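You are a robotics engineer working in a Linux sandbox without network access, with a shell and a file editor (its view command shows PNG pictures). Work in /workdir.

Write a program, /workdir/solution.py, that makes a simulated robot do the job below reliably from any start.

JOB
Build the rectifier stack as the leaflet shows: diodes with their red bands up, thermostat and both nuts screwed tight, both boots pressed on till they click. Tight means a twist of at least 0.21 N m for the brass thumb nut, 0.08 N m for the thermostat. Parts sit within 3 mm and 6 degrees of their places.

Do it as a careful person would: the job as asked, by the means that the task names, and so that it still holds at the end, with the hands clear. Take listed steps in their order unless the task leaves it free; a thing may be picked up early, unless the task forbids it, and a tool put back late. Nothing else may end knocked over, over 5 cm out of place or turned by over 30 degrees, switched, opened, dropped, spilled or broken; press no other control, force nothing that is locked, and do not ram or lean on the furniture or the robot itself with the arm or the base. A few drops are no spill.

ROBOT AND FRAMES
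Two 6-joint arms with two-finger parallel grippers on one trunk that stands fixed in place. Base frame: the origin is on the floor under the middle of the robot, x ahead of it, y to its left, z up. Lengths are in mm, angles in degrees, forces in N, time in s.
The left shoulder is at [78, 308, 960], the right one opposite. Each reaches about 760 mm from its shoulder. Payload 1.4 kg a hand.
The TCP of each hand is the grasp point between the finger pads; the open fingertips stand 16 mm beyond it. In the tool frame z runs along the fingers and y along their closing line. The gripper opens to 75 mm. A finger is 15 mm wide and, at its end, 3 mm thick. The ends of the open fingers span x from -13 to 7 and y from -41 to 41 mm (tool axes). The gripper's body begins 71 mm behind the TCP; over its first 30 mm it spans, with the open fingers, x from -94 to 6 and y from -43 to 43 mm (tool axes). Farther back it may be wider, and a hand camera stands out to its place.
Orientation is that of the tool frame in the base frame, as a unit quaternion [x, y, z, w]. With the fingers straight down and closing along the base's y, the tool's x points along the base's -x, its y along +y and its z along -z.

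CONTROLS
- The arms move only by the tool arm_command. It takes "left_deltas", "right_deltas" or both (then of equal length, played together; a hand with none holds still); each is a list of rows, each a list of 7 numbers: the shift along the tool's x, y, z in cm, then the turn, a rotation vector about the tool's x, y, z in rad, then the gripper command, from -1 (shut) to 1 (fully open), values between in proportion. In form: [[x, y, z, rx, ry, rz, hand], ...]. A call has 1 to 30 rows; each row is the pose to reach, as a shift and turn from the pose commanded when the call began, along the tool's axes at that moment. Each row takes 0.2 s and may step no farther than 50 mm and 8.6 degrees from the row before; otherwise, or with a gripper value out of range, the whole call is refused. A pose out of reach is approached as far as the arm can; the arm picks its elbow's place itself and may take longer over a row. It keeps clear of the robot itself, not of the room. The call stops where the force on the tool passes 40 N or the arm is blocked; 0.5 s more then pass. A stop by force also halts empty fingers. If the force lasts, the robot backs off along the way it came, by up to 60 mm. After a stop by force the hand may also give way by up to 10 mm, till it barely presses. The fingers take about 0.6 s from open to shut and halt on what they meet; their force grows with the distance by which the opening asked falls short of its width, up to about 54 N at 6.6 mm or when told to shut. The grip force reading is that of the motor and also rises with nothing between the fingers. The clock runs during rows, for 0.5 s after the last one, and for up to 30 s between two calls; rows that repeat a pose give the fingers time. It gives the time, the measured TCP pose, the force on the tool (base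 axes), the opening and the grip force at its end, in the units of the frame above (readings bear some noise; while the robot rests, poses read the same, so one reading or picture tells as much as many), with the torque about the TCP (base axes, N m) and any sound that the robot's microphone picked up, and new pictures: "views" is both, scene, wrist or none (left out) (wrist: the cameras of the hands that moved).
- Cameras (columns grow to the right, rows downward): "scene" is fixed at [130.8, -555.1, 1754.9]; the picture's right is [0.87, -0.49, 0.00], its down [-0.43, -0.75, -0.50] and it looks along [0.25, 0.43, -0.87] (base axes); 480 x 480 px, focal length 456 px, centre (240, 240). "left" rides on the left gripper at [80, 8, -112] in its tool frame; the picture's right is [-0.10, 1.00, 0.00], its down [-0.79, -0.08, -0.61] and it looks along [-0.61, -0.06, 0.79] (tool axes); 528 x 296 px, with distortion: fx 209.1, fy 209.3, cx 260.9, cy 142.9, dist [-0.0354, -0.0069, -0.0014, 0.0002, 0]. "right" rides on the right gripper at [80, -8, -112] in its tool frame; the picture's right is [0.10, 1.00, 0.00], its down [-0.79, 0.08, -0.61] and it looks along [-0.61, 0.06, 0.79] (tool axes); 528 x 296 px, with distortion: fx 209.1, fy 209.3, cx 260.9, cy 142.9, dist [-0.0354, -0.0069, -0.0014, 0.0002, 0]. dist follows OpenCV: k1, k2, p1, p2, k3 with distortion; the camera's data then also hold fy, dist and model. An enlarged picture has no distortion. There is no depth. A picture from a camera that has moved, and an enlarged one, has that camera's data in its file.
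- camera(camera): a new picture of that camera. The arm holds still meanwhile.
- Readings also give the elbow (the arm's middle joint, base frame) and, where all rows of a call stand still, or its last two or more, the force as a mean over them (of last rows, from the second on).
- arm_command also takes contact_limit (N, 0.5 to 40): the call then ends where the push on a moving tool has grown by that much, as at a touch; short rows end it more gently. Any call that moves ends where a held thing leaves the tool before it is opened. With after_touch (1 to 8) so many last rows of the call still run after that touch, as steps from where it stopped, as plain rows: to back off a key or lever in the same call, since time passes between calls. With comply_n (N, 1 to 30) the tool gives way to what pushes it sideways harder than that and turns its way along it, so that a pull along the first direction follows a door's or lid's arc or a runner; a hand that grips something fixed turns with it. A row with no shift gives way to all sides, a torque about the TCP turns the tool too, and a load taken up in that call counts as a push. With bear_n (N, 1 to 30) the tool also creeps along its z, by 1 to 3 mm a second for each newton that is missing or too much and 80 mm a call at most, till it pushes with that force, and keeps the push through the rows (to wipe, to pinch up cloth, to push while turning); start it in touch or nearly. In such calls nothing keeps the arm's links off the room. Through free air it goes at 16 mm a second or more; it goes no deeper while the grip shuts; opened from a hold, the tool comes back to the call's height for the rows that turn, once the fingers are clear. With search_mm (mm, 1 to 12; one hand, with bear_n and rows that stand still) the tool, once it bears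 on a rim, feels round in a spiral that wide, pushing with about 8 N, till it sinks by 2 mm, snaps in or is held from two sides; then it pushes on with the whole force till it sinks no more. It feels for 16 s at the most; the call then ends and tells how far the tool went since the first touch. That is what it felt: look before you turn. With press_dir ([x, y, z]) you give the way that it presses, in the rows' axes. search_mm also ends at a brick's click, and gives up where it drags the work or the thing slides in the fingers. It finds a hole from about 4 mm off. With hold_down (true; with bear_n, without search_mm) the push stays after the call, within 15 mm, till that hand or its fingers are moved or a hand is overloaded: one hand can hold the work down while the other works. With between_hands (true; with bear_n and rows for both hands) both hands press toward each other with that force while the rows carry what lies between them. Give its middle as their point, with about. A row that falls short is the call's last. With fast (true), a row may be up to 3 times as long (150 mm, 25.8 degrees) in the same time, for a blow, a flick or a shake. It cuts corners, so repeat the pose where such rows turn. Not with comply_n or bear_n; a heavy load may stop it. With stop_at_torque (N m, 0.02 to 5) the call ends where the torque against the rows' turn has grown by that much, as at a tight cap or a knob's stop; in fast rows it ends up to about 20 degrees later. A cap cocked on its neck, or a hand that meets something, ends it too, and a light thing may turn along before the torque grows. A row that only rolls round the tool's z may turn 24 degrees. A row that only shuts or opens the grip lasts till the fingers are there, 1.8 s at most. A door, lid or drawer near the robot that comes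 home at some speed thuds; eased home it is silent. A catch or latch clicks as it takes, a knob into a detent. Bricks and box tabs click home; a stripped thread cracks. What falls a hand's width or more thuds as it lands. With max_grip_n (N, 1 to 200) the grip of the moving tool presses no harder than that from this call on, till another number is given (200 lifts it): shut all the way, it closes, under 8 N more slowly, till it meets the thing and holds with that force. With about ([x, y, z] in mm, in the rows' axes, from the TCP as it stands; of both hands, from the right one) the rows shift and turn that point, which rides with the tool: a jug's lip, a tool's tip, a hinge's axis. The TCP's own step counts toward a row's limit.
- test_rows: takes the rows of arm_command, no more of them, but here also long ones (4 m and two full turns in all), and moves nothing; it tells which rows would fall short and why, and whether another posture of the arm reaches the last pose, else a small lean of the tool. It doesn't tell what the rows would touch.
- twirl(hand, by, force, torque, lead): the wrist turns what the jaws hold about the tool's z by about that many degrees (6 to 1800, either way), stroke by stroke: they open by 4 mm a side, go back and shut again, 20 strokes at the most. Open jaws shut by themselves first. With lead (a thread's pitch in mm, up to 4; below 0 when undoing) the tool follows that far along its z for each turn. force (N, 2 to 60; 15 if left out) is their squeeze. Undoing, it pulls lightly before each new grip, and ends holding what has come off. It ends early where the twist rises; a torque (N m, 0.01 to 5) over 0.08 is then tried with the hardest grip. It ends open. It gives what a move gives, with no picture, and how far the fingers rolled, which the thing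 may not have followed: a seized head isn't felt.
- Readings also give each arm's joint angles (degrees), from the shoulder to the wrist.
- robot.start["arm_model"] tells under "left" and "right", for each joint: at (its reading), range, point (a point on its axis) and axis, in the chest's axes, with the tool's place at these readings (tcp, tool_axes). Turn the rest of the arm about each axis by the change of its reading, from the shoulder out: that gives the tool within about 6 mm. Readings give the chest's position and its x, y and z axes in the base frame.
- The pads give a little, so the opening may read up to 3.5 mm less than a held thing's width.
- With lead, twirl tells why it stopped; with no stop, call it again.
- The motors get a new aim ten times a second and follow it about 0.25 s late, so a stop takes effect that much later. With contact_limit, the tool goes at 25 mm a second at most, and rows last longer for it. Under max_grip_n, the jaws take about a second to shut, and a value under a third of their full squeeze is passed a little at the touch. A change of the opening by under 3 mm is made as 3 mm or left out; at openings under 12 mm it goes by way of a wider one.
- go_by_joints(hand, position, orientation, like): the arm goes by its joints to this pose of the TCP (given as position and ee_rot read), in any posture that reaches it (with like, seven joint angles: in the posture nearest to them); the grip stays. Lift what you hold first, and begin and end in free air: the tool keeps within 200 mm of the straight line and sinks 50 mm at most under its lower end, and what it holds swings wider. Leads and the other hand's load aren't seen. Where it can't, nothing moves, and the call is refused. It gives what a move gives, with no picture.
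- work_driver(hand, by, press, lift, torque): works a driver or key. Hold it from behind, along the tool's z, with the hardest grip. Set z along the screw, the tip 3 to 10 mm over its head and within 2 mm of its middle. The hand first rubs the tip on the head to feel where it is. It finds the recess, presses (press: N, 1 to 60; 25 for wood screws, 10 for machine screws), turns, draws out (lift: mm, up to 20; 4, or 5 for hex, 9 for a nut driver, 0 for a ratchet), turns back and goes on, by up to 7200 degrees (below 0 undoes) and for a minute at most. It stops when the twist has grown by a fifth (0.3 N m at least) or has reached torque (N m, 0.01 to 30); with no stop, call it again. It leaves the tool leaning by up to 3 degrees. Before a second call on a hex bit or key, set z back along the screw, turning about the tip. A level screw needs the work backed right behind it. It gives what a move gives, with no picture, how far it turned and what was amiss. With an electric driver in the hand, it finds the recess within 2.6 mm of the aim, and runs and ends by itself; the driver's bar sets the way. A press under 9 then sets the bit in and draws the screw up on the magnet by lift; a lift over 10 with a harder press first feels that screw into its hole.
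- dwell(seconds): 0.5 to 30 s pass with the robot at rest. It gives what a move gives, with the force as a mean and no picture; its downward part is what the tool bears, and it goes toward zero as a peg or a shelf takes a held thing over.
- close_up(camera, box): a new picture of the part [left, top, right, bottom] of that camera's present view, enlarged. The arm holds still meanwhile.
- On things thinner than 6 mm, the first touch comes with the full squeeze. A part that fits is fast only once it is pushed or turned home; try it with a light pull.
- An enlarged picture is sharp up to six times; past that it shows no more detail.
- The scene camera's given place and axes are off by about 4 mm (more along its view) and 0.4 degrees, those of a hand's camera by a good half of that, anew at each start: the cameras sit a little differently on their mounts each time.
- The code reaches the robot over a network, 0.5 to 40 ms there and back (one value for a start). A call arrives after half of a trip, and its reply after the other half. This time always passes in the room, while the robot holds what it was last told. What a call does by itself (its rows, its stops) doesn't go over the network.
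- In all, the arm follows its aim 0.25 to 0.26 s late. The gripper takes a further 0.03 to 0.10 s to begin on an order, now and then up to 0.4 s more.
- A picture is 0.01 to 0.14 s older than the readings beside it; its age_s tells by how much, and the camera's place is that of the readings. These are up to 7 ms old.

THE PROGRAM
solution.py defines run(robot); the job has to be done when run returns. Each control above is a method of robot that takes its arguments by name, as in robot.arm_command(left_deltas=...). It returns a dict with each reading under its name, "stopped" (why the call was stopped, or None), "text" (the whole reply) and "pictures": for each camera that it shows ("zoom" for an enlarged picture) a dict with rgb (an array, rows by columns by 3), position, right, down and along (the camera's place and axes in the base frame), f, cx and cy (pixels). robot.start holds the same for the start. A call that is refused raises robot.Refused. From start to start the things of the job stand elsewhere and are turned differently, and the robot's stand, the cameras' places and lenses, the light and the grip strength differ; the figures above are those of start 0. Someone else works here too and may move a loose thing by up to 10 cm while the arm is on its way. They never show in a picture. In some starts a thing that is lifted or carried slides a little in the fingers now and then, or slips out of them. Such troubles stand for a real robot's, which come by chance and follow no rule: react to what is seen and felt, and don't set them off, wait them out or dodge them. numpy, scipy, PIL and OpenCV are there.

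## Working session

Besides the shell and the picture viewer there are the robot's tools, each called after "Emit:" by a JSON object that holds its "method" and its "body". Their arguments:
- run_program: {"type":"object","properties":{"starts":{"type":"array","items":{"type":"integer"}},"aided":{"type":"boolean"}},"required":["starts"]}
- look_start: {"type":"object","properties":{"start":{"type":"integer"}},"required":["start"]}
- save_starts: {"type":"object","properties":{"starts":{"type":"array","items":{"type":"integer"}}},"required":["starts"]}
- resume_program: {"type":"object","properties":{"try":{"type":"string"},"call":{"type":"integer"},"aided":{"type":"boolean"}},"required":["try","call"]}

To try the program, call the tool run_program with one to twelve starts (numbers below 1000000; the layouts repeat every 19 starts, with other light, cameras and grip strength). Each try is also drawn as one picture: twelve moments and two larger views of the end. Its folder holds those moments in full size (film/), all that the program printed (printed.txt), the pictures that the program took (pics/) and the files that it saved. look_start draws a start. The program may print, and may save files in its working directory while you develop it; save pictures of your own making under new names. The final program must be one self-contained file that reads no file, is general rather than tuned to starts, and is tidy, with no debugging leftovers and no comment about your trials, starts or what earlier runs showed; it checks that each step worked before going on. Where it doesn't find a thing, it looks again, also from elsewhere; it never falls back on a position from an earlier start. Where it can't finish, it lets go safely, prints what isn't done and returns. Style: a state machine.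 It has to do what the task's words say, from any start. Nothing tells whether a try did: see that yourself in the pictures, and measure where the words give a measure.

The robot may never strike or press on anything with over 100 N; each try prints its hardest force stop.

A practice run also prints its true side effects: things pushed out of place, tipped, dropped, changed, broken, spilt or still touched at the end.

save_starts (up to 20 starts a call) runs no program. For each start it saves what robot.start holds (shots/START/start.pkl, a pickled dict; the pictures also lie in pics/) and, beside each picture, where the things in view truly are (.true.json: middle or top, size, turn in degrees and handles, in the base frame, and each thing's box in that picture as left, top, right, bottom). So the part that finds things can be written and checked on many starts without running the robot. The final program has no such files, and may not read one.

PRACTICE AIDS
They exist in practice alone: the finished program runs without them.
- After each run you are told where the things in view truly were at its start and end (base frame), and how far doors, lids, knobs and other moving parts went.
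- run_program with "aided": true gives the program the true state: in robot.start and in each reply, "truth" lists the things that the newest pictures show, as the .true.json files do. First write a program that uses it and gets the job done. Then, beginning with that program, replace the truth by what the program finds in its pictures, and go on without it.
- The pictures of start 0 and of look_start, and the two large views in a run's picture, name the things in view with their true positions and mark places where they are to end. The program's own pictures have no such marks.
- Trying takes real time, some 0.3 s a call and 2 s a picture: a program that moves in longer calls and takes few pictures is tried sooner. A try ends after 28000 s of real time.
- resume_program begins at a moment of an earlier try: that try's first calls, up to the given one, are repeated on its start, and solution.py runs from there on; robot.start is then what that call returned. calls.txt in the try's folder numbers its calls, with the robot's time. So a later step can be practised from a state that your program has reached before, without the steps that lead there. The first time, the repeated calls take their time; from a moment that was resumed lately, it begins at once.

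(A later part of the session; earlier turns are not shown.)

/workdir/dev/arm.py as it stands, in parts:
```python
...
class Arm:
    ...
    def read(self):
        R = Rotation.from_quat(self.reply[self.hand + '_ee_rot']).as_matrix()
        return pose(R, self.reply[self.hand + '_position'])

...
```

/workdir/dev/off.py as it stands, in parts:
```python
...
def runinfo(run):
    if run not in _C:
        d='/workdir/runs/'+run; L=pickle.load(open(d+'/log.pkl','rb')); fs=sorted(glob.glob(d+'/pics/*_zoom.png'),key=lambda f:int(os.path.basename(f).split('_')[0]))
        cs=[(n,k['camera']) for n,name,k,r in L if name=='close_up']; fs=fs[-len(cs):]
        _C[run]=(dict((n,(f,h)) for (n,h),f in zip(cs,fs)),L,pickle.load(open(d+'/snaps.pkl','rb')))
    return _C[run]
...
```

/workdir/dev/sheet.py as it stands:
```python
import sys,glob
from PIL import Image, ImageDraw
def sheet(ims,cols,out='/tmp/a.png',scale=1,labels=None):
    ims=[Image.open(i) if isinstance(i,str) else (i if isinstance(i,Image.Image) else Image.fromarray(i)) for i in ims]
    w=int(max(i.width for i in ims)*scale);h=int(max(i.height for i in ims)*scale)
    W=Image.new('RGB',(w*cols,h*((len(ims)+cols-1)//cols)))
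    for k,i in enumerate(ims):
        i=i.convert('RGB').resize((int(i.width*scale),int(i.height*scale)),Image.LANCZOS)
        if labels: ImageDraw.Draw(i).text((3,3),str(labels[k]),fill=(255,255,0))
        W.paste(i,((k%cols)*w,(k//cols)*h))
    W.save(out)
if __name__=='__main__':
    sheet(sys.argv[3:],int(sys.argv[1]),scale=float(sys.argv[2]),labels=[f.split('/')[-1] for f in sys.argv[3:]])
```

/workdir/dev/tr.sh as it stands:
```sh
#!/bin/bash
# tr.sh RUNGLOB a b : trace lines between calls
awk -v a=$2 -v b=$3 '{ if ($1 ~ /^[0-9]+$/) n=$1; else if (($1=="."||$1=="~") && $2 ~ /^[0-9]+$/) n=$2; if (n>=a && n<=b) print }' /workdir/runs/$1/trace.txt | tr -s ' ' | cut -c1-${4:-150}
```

Emit:
{"method": "run_program", "body": {"starts": [190,191,193,195,196,197,204,205]}}

```text
start 190: the program ran to its end; ended at 1780 s after 825 calls; force stops 0; side effects: none; picture: runs/049_start190/film.png
truly, at the start (base frame, mm): lower heat sink middle [509.0, 70.0, 785.0], turned -99.0 degrees; lower bus bar middle [552.0, 395.0, 752.0], turned -90.0 degrees; upper bus bar middle [527.0, -205.0, 748.0], turned 154.0 degrees; diode locator middle [681.0, 70.0, 745.0], turned -82.0 degrees; disc diode middle [420.0, 355.0, 740.0], turned -126.0 degrees; disc diode middle [347.0, 439.0, 740.0], turned 25.0 degrees; disc diode middle [352.0, 165.0, 740.0], turned -121.0 degrees; upper heat sink middle [767.0, 454.0, 748.0], turned 18.0 degrees; stud sleeve middle [405.0, -368.0, 748.0], turned 154.0 degrees; insulating collar middle [358.0, 25.0, 734.0], turned -57.0 degrees; thrust washer middle [539.0, -370.0, 743.0], turned -89.0 degrees; stud sleeve middle [257.0, -198.0, 748.0], turned -51.0 degrees; insulating collar middle [473.0, -398.0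, 734.0], turned -167.0 degrees; thrust washer middle [591.0, -369.0, 743.0], turned -89.0 degrees; blue terminal boot middle [333.0, 511.0, 739.0], turned -55.0 degrees; red terminal boot middle [341.0, 361.0, 739.0], turned 105.0 degrees
truly, at the end (base frame, mm): lower heat sink middle [395.0, 49.0, 785.0], turned -55.0 degrees; lower bus bar middle [367.0, 30.0, 785.0], turned -55.0 degrees; upper bus bar middle [368.0, 30.0, 809.0], turned -55.0 degrees; diode locator middle [394.0, 49.0, 782.0], turned 125.0 degrees; disc diode middle [395.0, 49.0, 789.0], turned -151.0 degrees; disc diode middle [363.0, 93.0, 789.0], turned -61.0 degrees; disc diode middle [425.0, 6.0, 789.0], turned 19.0 degrees; upper heat sink middle [396.0, 49.0, 821.0], turned -54.0 degrees; stud sleeve middle [452.0, -30.0, 793.0], turned -156.0 degrees; insulating collar middle [340.0, 129.0, 817.0], turned -26.0 degrees; thrust washer middle [340.0, 129.0, 822.0], turned 76.0 degrees; stud sleeve middle [339.0, 128.0, 793.0], turned -88.0 degrees; insulating collar middle [452.0, -29.0, 816.0], turned 145.0 degrees; thrust washer middle [452.0, -29.0, 822.0], turned 48.0 degrees; blue terminal boot middle [299.0, 50.0, 791.0], turned -142.0 degrees; red terminal boot middle [364.0, -41.0, 814.0], turned -142.0 degrees
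solution.py:1169: RuntimeWarning: invalid value encountered in sqrt
  core = sum(np.sqrt(share(colour, marks) + 1e-4) for colour, marks in look.marks) / len(look.marks)
The rectifier stack is built.

start 191: the program ran to its end; ended at 1641 s after 792 calls; force stops 0; side effects: none; picture: runs/049_start191/film.png
truly, at the start (base frame, mm): lower heat sink middle [347.0, 195.0, 785.0], turned 175.0 degrees; lower bus bar middle [520.0, 504.0, 752.0], turned -87.0 degrees; upper bus bar middle [331.0, -137.0, 748.0], turned -38.0 degrees; diode locator middle [625.0, 187.0, 745.0], turned -79.0 degrees; disc diode middle [364.0, 412.0, 740.0], turned 164.0 degrees; disc diode middle [272.0, 367.0, 740.0], turned 179.0 degrees; disc diode middle [408.0, 324.0, 740.0], turned 15.0 degrees; upper heat sink middle [639.0, 446.0, 748.0], turned -90.0 degrees; stud sleeve middle [516.0, 195.0, 748.0], turned 16.0 degrees; insulating collar middle [535.0, 150.0, 734.0], turned -128.0 degrees; thrust washer middle [481.0, -330.0, 743.0], turned -79.0 degrees; stud sleeve middle [733.0, -80.0, 748.0], turned 69.0 degrees; insulating collar middle [584.0, -17.0, 734.0], turned 176.0 degrees; thrust washer middle [532.0, -320.0, 743.0], turned -79.0 degrees; blue terminal boot middle [336.0, 486.0, 739.0], turned -162.0 degrees; red terminal boot middle [332.0, 549.0, 739.0], turned 108.0 degrees
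truly, at the end (base frame, mm): lower heat sink middle [341.0, 122.0, 785.0], turned 147.0 degrees; lower bus bar middle [359.0, 151.0, 785.0], turned 146.0 degrees; upper bus bar middle [359.0, 151.0, 809.0], turned 147.0 degrees; diode locator middle [340.0, 123.0, 782.0], turned 146.0 degrees; disc diode middle [295.0, 153.0, 789.0], turned 131.0 degrees; disc diode middle [384.0, 94.0, 789.0], turned 41.0 degrees; disc diode middle [339.0, 123.0, 789.0], turned -93.0 degrees; upper heat sink middle [340.0, 122.0, 821.0], turned -33.0 degrees; stud sleeve middle [421.0, 69.0, 793.0], turned 0.0 degrees; thrust washer middle [422.0, 68.0, 822.0], turned 95.0 degrees; insulating collar middle [260.0, 175.0, 816.0], turned -88.0 degrees; thrust washer middle [259.0, 175.0, 822.0], turned 77.0 degrees; blue terminal boot middle [430.0, 157.0, 791.0], turned 96.0 degrees; red terminal boot middle [336.0, 219.0, 814.0], turned 86.0 degrees; brass thumb nut middle [422.0, 69.0, 831.0], turned -142.0 degrees; brass thumb nut middle [260.0, 176.0, 830.0], turned 154.0 degrees
The rectifier stack is built.

start 193: the program ran to its end; ended at 1830 s after 854 calls; force stops 0; side effects: none; picture: runs/049_start193/film.png
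truly, at the start (base frame, mm): lower heat sink middle [545.0, 85.0, 785.0], turned -90.0 degrees; lower bus bar middle [591.0, 360.0, 752.0], turned 105.0 degrees; upper bus bar middle [644.0, -225.0, 749.0], turned 158.0 degrees; diode locator middle [724.0, 36.0, 745.0], turned -103.0 degrees; disc diode middle [397.0, 589.0, 740.0], turned 27.0 degrees; disc diode middle [357.0, 174.0, 740.0], turned 116.0 degrees; disc diode middle [386.0, 415.0, 740.0], turned -65.0 degrees; upper heat sink middle [731.0, 382.0, 748.0], turned -88.0 degrees; stud sleeve middle [340.0, -360.0, 748.0], turned 102.0 degrees; insulating collar middle [443.0, -186.0, 734.0], turned 3.0 degrees; thrust washer middle [565.0, -411.0, 743.0], turned -82.0 degrees; stud sleeve middle [646.0, 105.0, 748.0], turned 56.0 degrees; insulating collar middle [490.0, -70.0, 734.0], turned 131.0 degrees; thrust washer middle [616.0, -404.0, 743.0], turned -82.0 degrees; blue terminal boot middle [449.0, 501.0, 739.0], turned -75.0 degrees; red terminal boot middle [397.0, 237.0, 739.0], turned 96.0 degrees
truly, at the end (base frame, mm): lower heat sink middle [397.0, -25.0, 785.0], turned -121.0 degrees; lower bus bar middle [367.0, -8.0, 785.0], turned -120.0 degrees; upper bus bar middle [367.0, -9.0, 809.0], turned -121.0 degrees; diode locator middle [396.0, -24.0, 782.0], turned -121.0 degrees; disc diode middle [369.0, -69.0, 789.0], turned -93.0 degrees; disc diode middle [395.0, -24.0, 789.0], turned 161.0 degrees; disc diode middle [423.0, 22.0, 789.0], turned -155.0 degrees; upper heat sink middle [396.0, -25.0, 821.0], turned 60.0 degrees; stud sleeve middle [347.0, -108.0, 793.0], turned 93.0 degrees; insulating collar middle [447.0, 59.0, 817.0], turned 59.0 degrees; thrust washer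 middle [447.0, 59.0, 822.0], turned 34.0 degrees; stud sleeve middle [446.0, 59.0, 793.0], turned 3.0 degrees; insulating collar middle [347.0, -108.0, 816.0], turned -112.0 degrees; thrust washer middle [348.0, -108.0, 822.0], turned 48.0 degrees; blue terminal boot middle [357.0, 63.0, 791.0], turned 152.0 degrees; red terminal boot middle [301.0, -34.0, 814.0], turned 108.0 degrees
The rectifier stack is built.

start 195: the program ran to its end; ended at 1515 s after 736 calls; force stops 0; side effects: none; picture: runs/049_start195/film.png
truly, at the start (base frame, mm): lower heat sink middle [343.0, -157.0, 785.0], turned -172.0 degrees; lower bus bar middle [529.0, 224.0, 752.0], turned -91.0 degrees; upper bus bar middle [425.0, -628.0, 740.0], turned -175.0 degrees; diode locator middle [544.0, -132.0, 745.0], turned -76.0 degrees; disc diode middle [509.0, 391.0, 740.0], turned -173.0 degrees; disc diode middle [447.0, -27.0, 740.0], turned -86.0 degrees; disc diode middle [221.0, 363.0, 740.0], turned -142.0 degrees; upper heat sink middle [637.0, 128.0, 748.0], turned 89.0 degrees; stud sleeve middle [594.0, -349.0, 748.0], turned -25.0 degrees; insulating collar middle [612.0, -530.0, 734.0], turned -45.0 degrees; thrust washer middle [476.0, -583.0, 743.0], turned -64.0 degrees; stud sleeve middle [367.0, -381.0, 748.0], turned 18.0 degrees; insulating collar middle [386.0, -334.0, 734.0], turned 111.0 degrees; thrust washer middle [523.0, -561.0, 743.0], turned -64.0 degrees; blue terminal boot middle [180.0, 32.0, 739.0], turned -105.0 degrees; red terminal boot middle [253.0, 148.0, 739.0], turned 44.0 degrees
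truly, at the end (base frame, mm): lower heat sink middle [343.0, -157.0, 785.0], turned -173.0 degrees; lower bus bar middle [338.0, -124.0, 785.0], turned -173.0 degrees; upper bus bar middle [339.0, -125.0, 809.0], turned -173.0 degrees; diode locator middle [342.0, -157.0, 782.0], turned -173.0 degrees; disc diode middle [290.0, -163.0, 789.0], turned 134.0 degrees; disc diode middle [342.0, -158.0, 789.0], turned -109.0 degrees; disc diode middle [395.0, -150.0, 789.0], turned 90.0 degrees; upper heat sink middle [343.0, -157.0, 821.0], turned 7.0 degrees; stud sleeve middle [247.0, -170.0, 793.0], turned 64.0 degrees; insulating collar middle [247.0, -170.0, 816.0], turned 4.0 degrees; thrust washer middle [247.0, -170.0, 822.0], turned -18.0 degrees; stud sleeve middle [439.0, -145.0, 793.0], turned 109.0 degrees; insulating collar middle [440.0, -145.0, 817.0], turned 160.0 degrees; thrust washer middle [439.0, -145.0, 822.0], turned -1.0 degrees; blue terminal boot middle [388.0, -73.0, 791.0], turned 110.0 degrees; red terminal boot middle [278.0, -88.0, 814.0], turned 43.0 degrees
The rectifier stack is built.

start 196: the program ran to its end; ended at 2779 s after 1235 calls; force stops 0; side effects: none; picture: runs/049_start196/film.png
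truly, at the start (base frame, mm): lower heat sink middle [575.0, 157.0, 785.0], turned 91.0 degrees; lower bus bar middle [613.0, 438.0, 752.0], turned -85.0 degrees; upper bus bar middle [399.0, -175.0, 740.0], turned 81.0 degrees; diode locator middle [710.0, 147.0, 745.0], turned -87.0 degrees; disc diode middle [331.0, 290.0, 740.0], turned -56.0 degrees; disc diode middle [419.0, 351.0, 740.0], turned -91.0 degrees; disc diode middle [313.0, 598.0, 740.0], turned 60.0 degrees; upper heat sink middle [735.0, 443.0, 748.0], turned -90.0 degrees; stud sleeve middle [474.0, 171.0, 748.0], turned -161.0 degrees; insulating collar middle [656.0, -6.0, 734.0], turned 113.0 degrees; thrust washer middle [539.0, -308.0, 743.0], turned -101.0 degrees; stud sleeve middle [783.0, -275.0, 748.0], turned 130.0 degrees; insulating collar middle [409.0, 123.0, 734.0], turned 8.0 degrees; thrust washer middle [590.0, -317.0, 743.0], turned -101.0 degrees; blue terminal boot middle [648.0, 592.0, 739.0], turned -141.0 degrees; red terminal boot middle [426.0, 555.0, 739.0], turned 90.0 degrees
truly, at the end (base frame, mm): lower heat sink middle [363.0, 78.0, 785.0], turned 173.0 degrees; lower bus bar middle [367.0, 112.0, 785.0], turned 173.0 degrees; upper bus bar middle [346.0, -37.0, 740.0], turned -171.0 degrees; diode locator middle [362.0, 78.0, 782.0], turned 173.0 degrees; disc diode middle [363.0, 78.0, 789.0], turned -63.0 degrees; disc diode middle [415.0, 71.0, 789.0], turned -99.0 degrees; disc diode middle [310.0, 85.0, 789.0], turned -53.0 degrees; upper heat sink middle [362.0, 79.0, 817.0], turned 173.0 degrees; stud sleeve middle [459.0, 66.0, 793.0], turned 139.0 degrees; thrust washer middle [459.0, 66.0, 820.0], turned -154.0 degrees; insulating collar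 middle [266.0, 91.0, 815.0], turned 26.0 degrees; thrust washer middle [267.0, 90.0, 820.0], turned -140.0 degrees; blue terminal boot middle [428.0, 149.0, 791.0], turned 116.0 degrees; red terminal boot middle [318.0, 180.0, 741.0], turned -68.0 degrees; brass thumb nut middle [267.0, 91.0, 829.0], turned 176.0 degrees; brass thumb nut middle [459.0, 66.0, 829.0], turned -86.0 degrees
Stopped: the red boot could not be brought to its place.
Not done: red boot

start 197: the program ran to its end; ended at 1693 s after 825 calls; force stops 0; side effects: none; picture: runs/049_start197/film.png
truly, at the start (base frame, mm): lower heat sink middle [495.0, 85.0, 785.0], turned -90.0 degrees; lower bus bar middle [563.0, 405.0, 752.0], turned -104.0 degrees; upper bus bar middle [555.0, -346.0, 747.0], turned -12.0 degrees; diode locator middle [675.0, 63.0, 745.0], turned -89.0 degrees; disc diode middle [293.0, 161.0, 740.0], turned -124.0 degrees; disc diode middle [603.0, 234.0, 740.0], turned -83.0 degrees; disc diode middle [376.0, 65.0, 740.0], turned -68.0 degrees; upper heat sink middle [736.0, 453.0, 748.0], turned 83.0 degrees; stud sleeve middle [585.0, -70.0, 748.0], turned 2.0 degrees; insulating collar middle [302.0, -52.0, 734.0], turned -158.0 degrees; thrust washer middle [438.0, -435.0, 743.0], turned -55.0 degrees; stud sleeve middle [252.0, -240.0, 748.0], turned -81.0 degrees; insulating collar middle [248.0, -19.0, 734.0], turned 77.0 degrees; thrust washer middle [481.0, -406.0, 743.0], turned -55.0 degrees; blue terminal boot middle [577.0, 575.0, 739.0], turned -145.0 degrees; red terminal boot middle [268.0, 411.0, 739.0], turned -177.0 degrees
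truly, at the end (base frame, mm): lower heat sink middle [406.0, 23.0, 785.0], turned -53.0 degrees; lower bus bar middle [378.0, 3.0, 785.0], turned -53.0 degrees; upper bus bar middle [379.0, 3.0, 809.0], turned -53.0 degrees; diode locator middle [406.0, 23.0, 782.0], turned 127.0 degrees; disc diode middle [406.0, 22.0, 789.0], turned 129.0 degrees; disc diode middle [374.0, 65.0, 789.0], turned -121.0 degrees; disc diode middle [438.0, -18.0, 789.0], turned -107.0 degrees; upper heat sink middle [407.0, 23.0, 821.0], turned -53.0 degrees; stud sleeve middle [347.0, 100.0, 793.0], turned 26.0 degrees; insulating collar middle [465.0, -55.0, 817.0], turned 88.0 degrees; thrust washer middle [347.0, 100.0, 822.0], turned 117.0 degrees; stud sleeve middle [465.0, -54.0, 793.0], turned 26.0 degrees; insulating collar middle [347.0, 100.0, 817.0], turned 113.0 degrees; thrust washer middle [479.0, -410.0, 746.0], turned -59.0 degrees; blue terminal boot middle [577.0, 575.0, 739.0], turned -145.0 degrees; red terminal boot middle [268.0, 411.0, 739.0], turned -177.0 degrees
Stopped: no washer was found.
Not done: washer, nut, blue boot, red boot

start 204: the program ran to its end; ended at 2170 s after 983 calls; force stops 0; side effects: none; picture: runs/049_start204/film.png
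truly, at the start (base frame, mm): lower heat sink middle [498.0, 107.0, 785.0], turned -86.0 degrees; lower bus bar middle [542.0, 371.0, 752.0], turned -85.0 degrees; upper bus bar middle [551.0, -225.0, 752.0], turned -90.0 degrees; diode locator middle [665.0, 149.0, 745.0], turned -86.0 degrees; disc diode middle [406.0, 576.0, 740.0], turned -110.0 degrees; disc diode middle [386.0, 334.0, 740.0], turned 79.0 degrees; disc diode middle [274.0, 169.0, 740.0], turned -32.0 degrees; upper heat sink middle [753.0, 413.0, 748.0], turned 172.0 degrees; stud sleeve middle [445.0, -143.0, 748.0], turned 36.0 degrees; insulating collar middle [394.0, -418.0, 734.0], turned 16.0 degrees; thrust washer middle [623.0, -376.0, 743.0], turned -120.0 degrees; stud sleeve middle [405.0, -198.0, 748.0], turned -155.0 degrees; insulating collar middle [602.0, -66.0, 734.0], turned -145.0 degrees; thrust washer middle [668.0, -402.0, 743.0], turned -120.0 degrees; blue terminal boot middle [612.0, 546.0, 739.0], turned 79.0 degrees; red terminal boot middle [298.0, 442.0, 739.0], turned -116.0 degrees
truly, at the end (base frame, mm): lower heat sink middle [376.0, 103.0, 785.0], turned -43.0 degrees; lower bus bar middle [353.0, 78.0, 785.0], turned -42.0 degrees; upper bus bar middle [353.0, 78.0, 809.0], turned -43.0 degrees; diode locator middle [376.0, 103.0, 782.0], turned -42.0 degrees; disc diode middle [414.0, 68.0, 789.0], turned 177.0 degrees; disc diode middle [376.0, 103.0, 789.0], turned 66.0 degrees; disc diode middle [338.0, 138.0, 789.0], turned -76.0 degrees; upper heat sink middle [376.0, 103.0, 821.0], turned 138.0 degrees; stud sleeve middle [304.0, 168.0, 793.0], turned 126.0 degrees; insulating collar middle [447.0, 37.0, 816.0], turned 59.0 degrees; thrust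 washer middle [304.0, 169.0, 822.0], turned -47.0 degrees; stud sleeve middle [447.0, 38.0, 793.0], turned 171.0 degrees; thrust washer middle [448.0, 37.0, 822.0], turned -25.0 degrees; blue terminal boot middle [282.0, 82.0, 791.0], turned -130.0 degrees; red terminal boot middle [364.0, 7.0, 814.0], turned -75.0 degrees; brass thumb nut middle [447.0, 37.0, 830.0], turned -75.0 degrees
The rectifier stack is built.

start 205: the program ran to its end; ended at 1789 s after 842 calls; force stops 0; side effects: none; picture: runs/049_start205/film.png
truly, at the start (base frame, mm): lower heat sink middle [361.0, -146.0, 785.0], turned -20.0 degrees; lower bus bar middle [543.0, 129.0, 752.0], turned -97.0 degrees; upper bus bar middle [520.0, -421.0, 759.0], turned 2.0 degrees; diode locator middle [635.0, -181.0, 745.0], turned -80.0 degrees; disc diode middle [404.0, 350.0, 740.0], turned -76.0 degrees; disc diode middle [322.0, 5.0, 740.0], turned -70.0 degrees; disc diode middle [292.0, 208.0, 740.0], turned -178.0 degrees; upper heat sink middle [789.0, 199.0, 748.0], turned 124.0 degrees; stud sleeve middle [288.0, -563.0, 748.0], turned -50.0 degrees; insulating collar middle [494.0, -661.0, 734.0], turned -79.0 degrees; thrust washer middle [554.0, -645.0, 743.0], turned -82.0 degrees; stud sleeve middle [382.0, -605.0, 748.0], turned 59.0 degrees; insulating collar middle [697.0, -333.0, 734.0], turned 48.0 degrees; thrust washer middle [605.0, -638.0, 743.0], turned -82.0 degrees; blue terminal boot middle [482.0, 302.0, 739.0], turned 49.0 degrees; red terminal boot middle [666.0, 194.0, 739.0], turned 150.0 degrees
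truly, at the end (base frame, mm): lower heat sink middle [353.0, -73.0, 785.0], turned -44.0 degrees; lower bus bar middle [331.0, -97.0, 785.0], turned -44.0 degrees; upper bus bar middle [330.0, -98.0, 809.0], turned -44.0 degrees; diode locator middle [353.0, -73.0, 782.0], turned 136.0 degrees; disc diode middle [391.0, -110.0, 789.0], turned -90.0 degrees; disc diode middle [353.0, -73.0, 789.0], turned -143.0 degrees; disc diode middle [315.0, -36.0, 789.0], turned 64.0 degrees; upper heat sink middle [354.0, -74.0, 821.0], turned 136.0 degrees; insulating collar middle [283.0, -6.0, 817.0], turned -105.0 degrees; thrust washer middle [424.0, -140.0, 822.0], turned -15.0 degrees; blue terminal boot middle [260.0, -91.0, 791.0], turned 66.0 degrees; red terminal boot middle [340.0, -169.0, 814.0], turned -108.0 degrees; brass thumb nut middle [283.0, -6.0, 831.0], turned -101.0 degrees; brass thumb nut middle [423.0, -141.0, 830.0], turned 161.0 degrees; thermostat middle [316.0, -112.0, 789.0], turned -111.0 degrees
The rectifier stack is built.
```

```bash
cd /workdir/dev; ./sum.sh '049*' | cut -c1-260; grep -n "upper bus bar" /workdir/runs/049_start196/trace.txt | head -40 | cut -c1-200
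```

```text
== 049_start190
  227 thermostat: 95rel 111rel 126TOW 137dra 157INSPx 157rel
  317 lower bar: 275dra
  360 locator: 317rel
  505 upper heat sink: 440dra 459rel 475SEARC
  526 collar: taps2
  549 collar: taps2
  571 washer: taps2
  593 washer: taps2
  667 nut: 593rel
  788 blue boot: CHECK0.87 171 [-0.76 -0.51 1.4] -3.6 0.21
  822 red boot: CHECK0.90 148 [-0.75 -0.14 -0.41] -3.1 0.58
  END 825 cpu 277.6
== 049_start191
  162 thermostat: 96SURVE 96TOW 109SEARC
  187 sleeve: taps2
  229 sleeve: 187rel
  319 locator: 260dra 277INSPx 277rel
  355 diode: taps2
  415 upper bar: 372rel
  455 upper heat sink: 415rel
  485 collar: taps5
  511 collar: taps2
  533 washer: taps2
  555 washer: taps2
  753 blue boot: 706rel CHECK0.86 146 [0.63 0.06 0.98] -3.9 0.28
  789 red boot: CHECK0.88 132 [0.46 0.01 0.55] -3.9 0.24 taps2
  END 792 cpu 226.3
== 049_start193
  209 thermostat: 96SURVE 96rel 112rel 129TOW 142rel
  359 locator: 289dra 306dra
  504 upper heat sink: 445dra 463rel
  529 collar: taps2
  549 collar: taps2
  572 washer: taps2
  593 washer: taps2
  729 nut: !a part slipped out of the fingers 655RECOV 658SEARC
  801 blue boot: 747rel CHECK0.84 148 [1.3 -0.88 1.2] -3.3 0.19
  851 red boot: 801rel CHECK0.85 149 [0.85 0.18 1.0] -3.8 0.22
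   red boot: !a part slipped out of the fingers
  END 854 cpu 255.0
== 049_start195
  162 thermostat: 97SURVE 97rel
  412 upper heat sink: 366rel
  432 collar: taps2
  454 collar: taps2
  475 washer: taps2
  499 washer: taps2
  552 nut: CHECK0.58 139 [-0.16 0.02 6.6] -3.1 1.6
  638 nut: CHECK0.64 124 [0.98 -3.6 0.24] 2.1 0.29 NOT
  685 blue boot: 638rel CHECK0.85 153 [0.67 -0.19 0.97] -3.4 0.22
  733 red boot: 685rel CHECK0.80 129 [-0.18 1.2 -0.52] -3.8 0.35
  END 736 cpu 217.4
== 049_start196
  246 thermostat: 96SURVE 96rel 112rel 129rel 145TOW 157TOW 167TOW 177rel
  272 sleeve: taps2
  313 sleeve: 272rel
  357 lower bar: 313dra
  402 locator: 357rel
  493 upper bar: !a part slipped out of the fingers 462RECOV 465SEARC 476INSPx !a part slipped out of the fingers 484RECOV CHECK0.40 201 [0.45 -0.04 2.7] 3.4 1.1 NOT CHECK0.31 213 [0.87 2.5 -10.7] -10.2 8.5
  625 upper heat sink: 493dra 511dra 514SEARC 521dra 537dra 553dra 569dra 585rel CHECK0.79 588 [-0.51 -0.55 -3.8] -4.3 0.08
  669 collar: 625rel taps2
  689 collar: taps2
  717 washer: CHECK0.35 80 [1.1 0.03 -0.67] -0.65 3.8 taps2
  754 washer: CHECK0.60 66 [-0.30 0.01 -0.90] -2.7 1.7 taps8
  830 nut: 754rel
  918 nut: !a part slipped out of the fingers 840RECOV 843SEARC
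  1006 blue boot: 945INSPx 945rel CHECK0.88 133 [0.91 -0.67 0.61] -3.4 0.56 taps5
   red boot: CHECK0.03 156 [-0.00 0.41 3.4] -0.47 0.46 CHECK0.09 194 [-0.24 -0.39 5.0] 1.00 0.55 1027SEARC 1032SURVE CHECK0.07 184 [0.16 0.06 5.1] 0.17 0.32 CHECK0.10 190 [0.04 -0.00 2.5] -2.0 0.79 1096SEARC 1101SURVE 1159grip:thud CHECK0.07 177 [-0.02 0.20 5.
  END 1235 cpu 645.4
== 049_start197
  203 thermostat: 94rel 109rel 124TOW 136rel
  295 lower bar: 251dra
  341 locator: 295rel
  365 diode: 343SEARC
  521 upper heat sink: 460dra 465INSPx 465dra 480rel
  541 collar: taps2
  566 collar: taps2
  645 washer: 573GRASx 575SEARC 580SURVE MISSING [washer] taps2
   washer: 645SURVE MISSING [washer] 689SURVE MISSING [washer] 733SURVE MISSING [washer] 777SURVE MISSING [washer] !no washer was found
  END 825 cpu 435.7
== 049_start204
  261 thermostat: 96SURVE 96rel 99SEARC 104rel 118rel 134TOW 150RAKE 166RAKE 179dra 195rel
  366 lower bar: 316INSPx 316dra
  439 locator: 366rel 383SEARC 390INSPx 390rel 405SEARC 412INSPx
  552 upper bar: 489rel 495INSPx 495dra 508rel
  608 upper heat sink: 552dra 568rel
  633 collar: taps2
  655 collar: taps2
  695 washer: 655rel taps2
  736 washer: 695rel taps2
  811 nut: !a part slipped out of the fingers 746RECOV 749SEARC
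  926 blue boot: CHECK0.87 150 [1.1 0.06 2.1] -3.4 0.18
  980 red boot: 926rel CHECK0.90 149 [0.34 0.14 1.3] -3.8 0.22
   red boot: !a part slipped out of the fingers
  END 983 cpu 387.7
== 049_start205
  186 thermostat: 95rel 110TOW 121rel
  312 locator: 264rel
  410 upper bar: 367dra
  469 upper heat sink: 410dra 428rel
  510 collar: 469rel taps2
  532 collar: taps2
  554 washer: taps2
  591 washer: 554rel taps2
  784 blue boot: 735rel CHECK0.69 147 [1.2 1.5 0.11] -3.5 0.17
  839 red boot: 789INSPx 789rel CHECK0.89 154 [0.62 0.36 1.1] -3.7 0.12
  END 842 cpu 263.6
```

```bash
cd /workdir/dev; ./tr.sh '049*196' 445 496 230 | tac | awk '!/~/ || !s[$2 $3]++' | tac; ls /workdir/runs/049_start196/ | grep "^o04[5-9]" | tr '\n' ' '
```

```text
445 ALIGN diode
 ~ 447 look_at_base 0.78/0.78 n186 d [-0.62 -0.14 0.44] r [-0.00 -0.01 0.18]
 ~ 447 look_in_hand 0.79/0.79 n145 d [0.14 -0.05 -0.21] r [-0.42 -0.14 0.06]
447 INSERT diode
 . 448 l hover z 815.2 lag [-0.52 -1.3 0.99] [-0.10 0.00 -0.20] F [0 1 1] tq -0.01 gap 41.0 
 . 449 l insert z 807.0 lag [0.09 0.10 0.95] [-0.10 -0.10 0.10] F [0 0 1] tq 0.02 gap 41.0 
449 LOWER diode
 . 450 l lower z 806.4 lag [-0.40 -0.30 1.4] [-0.20 0.10 -0.10] F [0 0 -2] tq 0.03 gap 41.0 
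 . 451 l grip z 806.1 lag [0.20 0.00 1.1] [-0.10 -0.10 0.10] F [-1 0 0] tq 0.01 gap 51.1 
 . 452 l rise z 834.3 lag [0.35 -1.1 -0.71] [-0.10 0.00 -0.10] F [1 0 -1] tq 0.00 gap 51.1 
452 VERIFY diode
 ~ 454 look_at_base 0.80/0.80 n180 d [-0.34 0.00 0.67] r [-0.06 -0.03 -0.02]
 ~ 454 look_at_seat 0.67/0.68 n147 d [-0.27 0.18 -0.93] r [0.67 0.72 -0.00]
 CHECK 0.67 147 [0.86 0.13 0.11] -0.93 1.2 
454 CHOOSE_PART 
454 PLAN upper bar
 move build left lean 24 w 50 cost 4.2 from [364 -175 730] r 563 to [362 74 799]
454 INSPECT upper bar
 ~ 457 look_at 0.87/0.88 n177 d [-2.1 0.86 1.3] r [0.08 0.22 -0.40]
457 GRASP upper bar
 . 458 l grasp z 756.1 lag [0.18 0.02 2.0] [0.20 -0.20 -0.00] F [-2 1 1] tq 0.00 gap 64.0 
 . 459 l grasp z 748.5 lag [0.81 0.04 2.0] [0.00 -0.10 -0.00] F [1 -1 2] tq -0.01 gap 64.0 
 . 460 l grasp z 747.8 lag [0.12 -0.04 3.8] [0.20 0.00 0.00] F [-3 5 3] tq -0.03 gap 64.0 
 . 461 l grip z 748.0 lag [-0.18 -0.44 4.0] [0.20 0.00 -0.10] F [-3 5 4] tq 0.02 gap 49.4 
 TROUBLE a part slipped out of the fingers
462 RECOVER upper bar
 . 463 l grip z 773.1 lag [-0.70 0.40 -1.0] [0.00 0.00 0.00] F [0 1 0] tq 0.00 gap 63.8 
 . 464 l rise z 818.0 lag [-0.23 0.90 -1.1] [0.00 -0.00 0.00] F [2 -3 -2] tq 0.00 gap 63.8 
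 . anchor 465 was [-0.23 0.90 -1.1] now [-0.10 0.20 -0.20] 
465 SEARCH upper bar
 at [358 -166 733] 0.74
472 PLAN upper bar
 move build right lean -4 w 50 cost 6.8 from [358 -166 733] r 326 to [362 74 799]
472 INSPECT upper bar
 . anchor 474 was [1.7 0.39 -1.2] now [-0.10 0.30 0.20] 
 ~ 476 look_at 0.84/0.85 n161 d [1.9 -2.7 -2.4] r [-0.97 -0.45 0.28]
476 PLAN upper bar
 move build right lean -5 w 50 cost 8.9 from [360 -169 731] r 326 to [362 74 799]
 cpu 15.1
476 INSPECT upper bar
477 GRASP upper bar
 . 478 r grasp z 753.8 lag [-0.71 1.1 0.25] [0.20 -0.00 -0.10] F [3 1 -3] tq 0.07 gap 64.2 
 . 479 r grasp z 746.6 lag [-1.0 1.3 0.24] [0.10 -0.00 0.00] F [-2 -2 1] tq 0.03 gap 64.2 
 . 480 r grasp z 746.2 lag [-0.83 1.4 2.3] [0.20 -0.10 0.00] F [0 -2 4] tq -0.03 gap 64.2 
 . 481 r grip z 746.2 lag [-1.0 0.94 2.2] [-0.20 0.30 -0.30] F [-4 -2 4] tq 0.05 gap 49.6 
 . 482 r rise z 769.9 lag [-0.73 3.3 -4.0] [0.60 0.30 -0.10] F [0 0 -6] tq -0.01 gap 49.6 
482 CARRY upper bar
 ~ 483 look_in_hand 0.84/0.85 n81 d [-1.3 0.00 0.67] r [0.12 -0.21 0.11]
 TROUBLE a part slipped out of the fingers
484 RECOVER upper bar
 . 485 r grip z 886.3 lag [0.00 0.00 0.00] [0.00 0.00 0.00] F [0 1 -1] tq -0.01 gap 63.5 
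 . 486 r rise z 931.0 lag [-0.74 -0.29 -0.29] [-0.00 0.00 0.10] F [-2 -3 -1] tq 0.03 gap 63.5 
 . anchor 487 was [-0.74 -0.29 -0.29] now [0.00 0.10 0.10] 
487 VERIFY upper bar
 ~ 489 look_at_base 0.82/0.82 n162 d [-0.11 0.12 0.86] r [-0.14 0.29 0.24]
 ~ 489 look_at_seat 0.40/0.43 n201 d [-0.38 0.13 2.8] r [1.2 -0.49 -0.23]
 CHECK 0.40 201 [0.45 -0.04 2.7] 3.4 1.1 NOT
 ~ 493 look_at_base 0.86/0.87 n270 d [2.0 -0.12 1.1] r [0.21 0.12 -0.26]
 ~ 493 look_at_seat 0.31/0.38 n213 d [-1.2 -2.4 -11.5] r [8.3 -0.94 -0.17]
 CHECK 0.31 213 [0.87 2.5 -10.7] -10.2 8.5 
493 CHOOSE_PART 
493 PLAN upper heat sink
 move drag left lean 49 w 8.2 cost 143.3 from [737 434 730] r 690 to [722 376 730]
493 INSPECT upper heat sink
 . anchor 495 was [0.91 -0.17 0.19] now [-0.20 -0.90 0.00] 
o0454_look_at_base.jpg o0454_look_at_seat.jpg o0457_look_at.jpg o0476_look_at.jpg o0483_look_in_hand.jpg o0489_look_at_base.jpg o0489_look_at_seat.jpg o0493_look_at_base.jpg o0493_look_at_seat.jpg o0498_look_at.jpg 
```

```bash
cd /workdir/dev; sed -n 60,115p trace.py | cut -c1-330; cat > /tmp/st.py <<'EOF'
import glob,re,collections,numpy as np
D=collections.defaultdict(list)
for f in sorted(glob.glob('/workdir/runs/04[2-9]_*/trace.txt')):
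    if '.link' in f: continue
    kind=None
    for l in open(f):
        m=re.match(r'(\d+) (\w+) (.*)',l)
        if m: kind=m.group(3).strip(); call=m.group(1)
        if 'CHECK' in l:
            t=l.replace('[','').replace(']','').split()
            D[kind].append((float(t[1]),int(t[2]),float(t[5]),float(t[6]),float(t[7]),f.split('/')[3][:3]+'_'+f.split('/')[3][9:]+':'+call))
for k,v in D.items():
    a=np.array([x[:5] for x in v]); print(k,len(v),'merit',np.percentile(a[:,0],[5,15,50]).round(2),'z',np.percentile(a[:,2],[3,50,97]).round(1),'low:',[(x[0],x[1],x[5]) for x in sorted(v)[:5]])
EOF
python3 /tmp/st.py
```

```text
    return nxt
Job.step=step
_seat=Job.look_at_seat
def look_at_seat(job,arm):
    r=_seat(job,arm); f=r[0]; goal=job.goal
    TR('   CHECK',f.merit,f.count,(inv(goal)@f.T)[:3,3],r[1]-job.rise,np.degrees(np.arccos(min(f.T[2,2],1))),'' if r[1]<job.rise+3 and r[2]<3.5 else 'NOT'); return r
Job.look_at_seat=look_at_seat
_play=Arm.play
def play(a,commands,openings=None,**o):
    st=_play(a,commands,openings,**o); fr=sys._getframe(1); chain=[]
    while fr and fr.f_code.co_name!='step': chain.append(fr.f_code.co_name); fr=fr.f_back
    e=extra(a.reply)
    if e or not {'swing','follow_route'}&set(chain):
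        TR('   .',CALLS[0],a.hand[0],[c for c in chain if c not in('run','line','play','sink')][0],'z',a.tool[2,3],'lag',a.read()[:3,3]-commands[-1][:3,3],np.degrees(rotvec(a.read()[:3,:3]@commands[-1][:3,:3].T)).round(1).tolist(),'F',np.round(a.reply[a.hand+'_force']).astype(int),'tq',a.torque[2],'gap',a.gap,e)
    return st
Arm.play=play
_anchor=Arm.anchor
def anchor(a):
    d=a.adrift; c=a.commanded; _anchor(a)
    if d: TR('   . anchor',CALLS[0],'was',a.commanded[:3,3]-c[:3,3],'now',a.read()[:3,3]-a.commanded[:3,3],extra(a.reply))
Arm.anchor=anchor
_locate=locate
def overlay(views,shape,T,others,name):
    ims=[]
    for v in views[:2]:
        k=2; im=cv2.resize(v.rgb,None,fx=k,fy=k,interpolation=cv2.INTER_CUBIC)
        for u,w in (visible_edges(v,shape,T,others)[1]+.5)*k-.5: cv2.circle(im,(int(u*16),int(w*16)),20,(255,255,0),-1,cv2.LINE_AA,4)
        ims.append(im)
    cv2.imwrite(name,np.hstack(ims)[...,::-1],[cv2.IMWRITE_JPEG_QUALITY,80])
def locate(views,shape,guess,sigma,pivot=None,others=(),*a,**k):
    f=_locate(views,shape,guess,sigma,pivot,others,*a,**k); fr=sys._getframe(1); who=fr.f_code.co_name
    while who in('<genexpr>','locate_part'): fr=fr.f_back; who=fr.f_code.co_name
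    if who not in('<listcomp>','fit_thing','find_base'):
        p=guess[:3,3] if pivot is None else pivot
        key=(CALLS[0],who); best=BEST.get(key,-9); BEST[key]=max(best,f.merit)
        if f.merit>best:
            TR('   ~',CALLS[0],who,'%.2f/%.2f n%d'%(f.merit,f.share,f.count),'d',apply(f.T@inv(guess),p)-p,'r',np.degrees(rotvec(f.T[:3,:3]@guess[:3,:3].T)))
            if who!='calibrate': overlay(views,shape,f.T,others,'o%04d_%s.jpg'%key)
    return f
BEST={}
def run(robot):
    global ROBOT
    ROBOT=robot=Logged(robot); t0=time.process_time()
    try:
        if RESUME:
            S=pickle.load(open('/workdir/runs/%s/snaps.pkl'%RESUME[0],'rb')); job=unsnap(S,RESUME[1:]); CALLS[0]=RESUME[1]
            for a in job.arms:
                old=a.read(); a.reply=robot.start if a.hand+'_position' in robot.start else a.reply
                TR('resume',a.hand,*apart(old,a.read()))
            if 'experiment' in G: experiment(job)
            else: job.run(State[RESUME[2]])
        else: Job(robot).run()
    except Exception: TR(traceback.format_exc()); print(traceback.format_exc()[-600:])
    finally:
        pickle.dump(SNAPS,open('snaps.pkl','wb')); pickle.dump(robot.log,open('log.pkl','wb')); TR('END',CALLS[0],'cpu',time.process_time()-t0)
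thermostat 66 merit [0.67 0.71 0.78] z [-0.8  1.3  3.5] low: [(0.63, 197, '048_183:136'), (0.65, 170, '042_133:306'), (0.65, 199, '042_133:277'), (0.67, 173, '043_140:197'), (0.68, 169, '049_190:225')]
sleeve 66 merit [0.52 0.61 0.76] z [-0.8  0.3  1.4] low: [(0.46, 96, '044_134:190'), (0.5, 97, '045_148:227'), (0.5, 98, '042_158:251'), (0.52, 85, '045_143:241'), (0.52, 96, '048_175:191')]
lower bar 33 merit [0.81 0.84 0.87] z [-0.6  0.3  1.2] low: [(0.78, 167, '049_195:244'), (0.78, 194, '048_173:238'), (0.83, 161, '049_205:262'), (0.83, 167, '045_170:278'), (0.84, 158, '045_136:299')]
locator 33 merit [0.83 0.87 0.89] z [-0.6  0.4  1.1] low: [(0.76, 187, '044_134:358'), (0.83, 190, '048_187:277'), (0.83, 229, '048_183:278'), (0.84, 187, '045_149:277'), (0.86, 188, '049_197:339')]
diode 99 merit [0.6  0.63 0.69] z [-2.3 -0.1  0.9] low: [(0.53, 147, '049_197:363'), (0.59, 128, '049_197:381'), (0.59, 143, '045_143:346'), (0.59, 144, '048_182:431'), (0.59, 145, '048_183:314')]
upper bar 34 merit [0.63 0.8  0.84] z [-0.9  0.5  2.2] low: [(0.31, 213, '049_196:487'), (0.4, 201, '049_196:487'), (0.75, 196, '044_134:451'), (0.78, 221, '049_193:443'), (0.79, 203, '042_133:531')]
upper heat sink 33 merit [0.63 0.73 0.81] z [-1.1  0.   0.7] low: [(0.58, 611, '048_183:488'), (0.62, 614, '049_197:519'), (0.64, 601, '048_182:577'), (0.67, 606, '049_205:467'), (0.71, 610, '044_134:490')]
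collar 66 merit [0.74 0.77 0.84] z [-1.2 -0.   1.2] low: [(0.7, 71, '045_148:562'), (0.72, 66, '044_150:510'), (0.74, 67, '042_138:429'), (0.74, 68, '049_197:539'), (0.75, 67, '049_195:430')]
washer 66 merit [0.31 0.59 0.66] z [-1.7 -0.6  0.8] low: [(0.16, 64, '042_138:517'), (0.27, 79, '045_136:588'), (0.27, 123, '048_183:575'), (0.3, 82, '044_134:550'), (0.35, 80, '049_196:711')]
nut 144 merit [0.52 0.56 0.64] z [-1.1  0.8  8.4] low: [(0.48, 143, '045_142:748'), (0.49, 144, '045_159:627'), (0.5, 154, '045_170:659'), (0.51, 144, '048_175:591'), (0.52, 142, '049_190:629')]
blue boot 60 merit [0.63 0.71 0.81] z [-0.7  0.5  3.8] low: [(0.25, 179, '045_136:847'), (0.31, 131, '045_136:847'), (0.62, 145, '045_170:743'), (0.63, 144, '044_134:741'), (0.66, 153, '048_173:764')]
red boot 64 merit [0.09 0.65 0.8 ] z [-1.3  0.   5.1] low: [(0.03, 156, '049_196:1022'), (0.07, 177, '049_196:1160'), (0.07, 184, '049_196:1091'), (0.09, 190, '049_196:1160'), (0.09, 194, '049_196:1022')]
```

```bash
cd /workdir/dev; ./tr.sh '049*197' 566 600 230 | tac | awk '!/~/ || !s[$2 $3]++' | tac | cut -c1-260; cd /workdir/runs/049_start197; ls | grep "^o05[6-9]" | tr '\n' ' '; grep -n "def rest_shape" -A8 /workdir/dev/parts.py;  grep -n "def flat_looks" -A8 /workdir/dev/parts.py; python3 - <<'EOF'
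exec(open('/workdir/dev/off.py').read())
P,L,S=runinfo('049_start197')
print([(n,os.path.basename(P[n][0])) for n in P if 566<n<582])
EOF
```

```text
 ~ 566 look_at_base 0.91/0.91 n100 d [0.04 0.18 -0.40] r [0.12 0.16 -0.03]
 ~ 566 look_at_seat 0.77/0.78 n68 d [0.33 -0.60 -0.41] r [-0.05 -0.28 -0.00]
 CHECK 0.77 68 [0.65 -0.10 -0.81] -0.41 0.14 
566 CHOOSE_PART 
566 PLAN washer
 move build right lean 10 w 24 cost 0.21 from [471 -411 742] r 425 to [350 96 821]
566 INSPECT washer
 ~ 568 look_at 0.68/0.71 n86 d [1.6 -0.23 -2.7] r [1.8 1.8 -0.40]
568 GRASP washer
 . 569 r grasp z 766.1 lag [-0.90 -0.48 1.2] [-0.00 0.10 -0.10] F [-2 1 0] tq 0.02 gap 36.7 
 . 570 r grasp z 758.7 lag [-0.26 -0.36 1.6] [-0.10 0.00 0.00] F [0 0 1] tq 0.02 gap 36.7 
 . 571 r grip z 759.4 lag [-3.6 -1.5 2.2] [-0.40 0.70 -0.10] F [-2 0 4] tq -0.03 gap 2.7 
 . 572 r grip z 758.3 lag [-2.4 -1.1 1.1] [-0.40 0.60 -0.10] F [-3 0 0] tq -0.01 gap 35.6 
 . 573 r rise z 794.0 lag [-1.3 -0.77 -1.2] [-0.30 0.30 -0.00] F [0 0 -1] tq 0.01 gap 35.6 
573 PLAN washer
 move build right lean 12 w 24 cost 2.8 from [472 -410 743] r 425 to [350 96 821]
573 INSPECT washer
 ~ 575 look_at 0.18/0.19 n118 d [8.4 -2.6 -0.28] r [1.6 -0.71 -0.19]
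575 SEARCH washer
580 SURVEY 
 . anchor 581 was [0.18 0.80 -0.51] now [0.10 0.30 0.10] 
 . anchor 584 was [-0.22 -0.20 0.09] now [0.00 0.10 -0.10] 
 . anchor 604 was [1.1 -0.97 0.75] now [0.40 0.20 0.00] 
o0566_look_at_base.jpg o0566_look_at_seat.jpg o0568_look_at.jpg o0575_look_at.jpg 82:def rest_shape():
83-    s = Shape().block(-42, 42, -15, 15, 0, 3.5)
84-    for x in (-RIB_X, RIB_X):
85-        s.block(x - 4, x + 4, -15, 15, 3.5, REST_Z)
86-    return s
87-
88-
89-class Look:
90-    """How a part shows from above in one way of lying: coloured marks, and a halo of the ground's colour round them."""
115:def flat_looks(marks, halo, rest, turns, tilt, lift):
116-    """The looks of a flat part on its rest of that height, and on the table."""
117-    return [Look([(colour, pts + z * UP) for colour, pts in marks], halo + z * UP, raised(z), turns, t, l, 'bed')
118-            for z, t, l in ((rest, tilt, lift), (0, 4, 1.5))]
119-
120-
121-def strip_halo(z):
122-    return np.r_[grid((-95, -30, 0, 30, 95), (-39, 39), z), grid((-126, 126), (-14, 14), z)]
123-
[(568, '621_zoom.png'), (575, '628_zoom.png'), (576, '629_zoom.png'), (578, '631_zoom.png'), (580, '633_zoom.png')]
```

```bash
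cd /workdir/runs/049_start197; python3 /workdir/dev/sheet.py 2 0.7 o0568_look_at.jpg o0575_look_at.jpg pics/629_zoom.png pics/631_zoom.png
```

```text
(no output)
```

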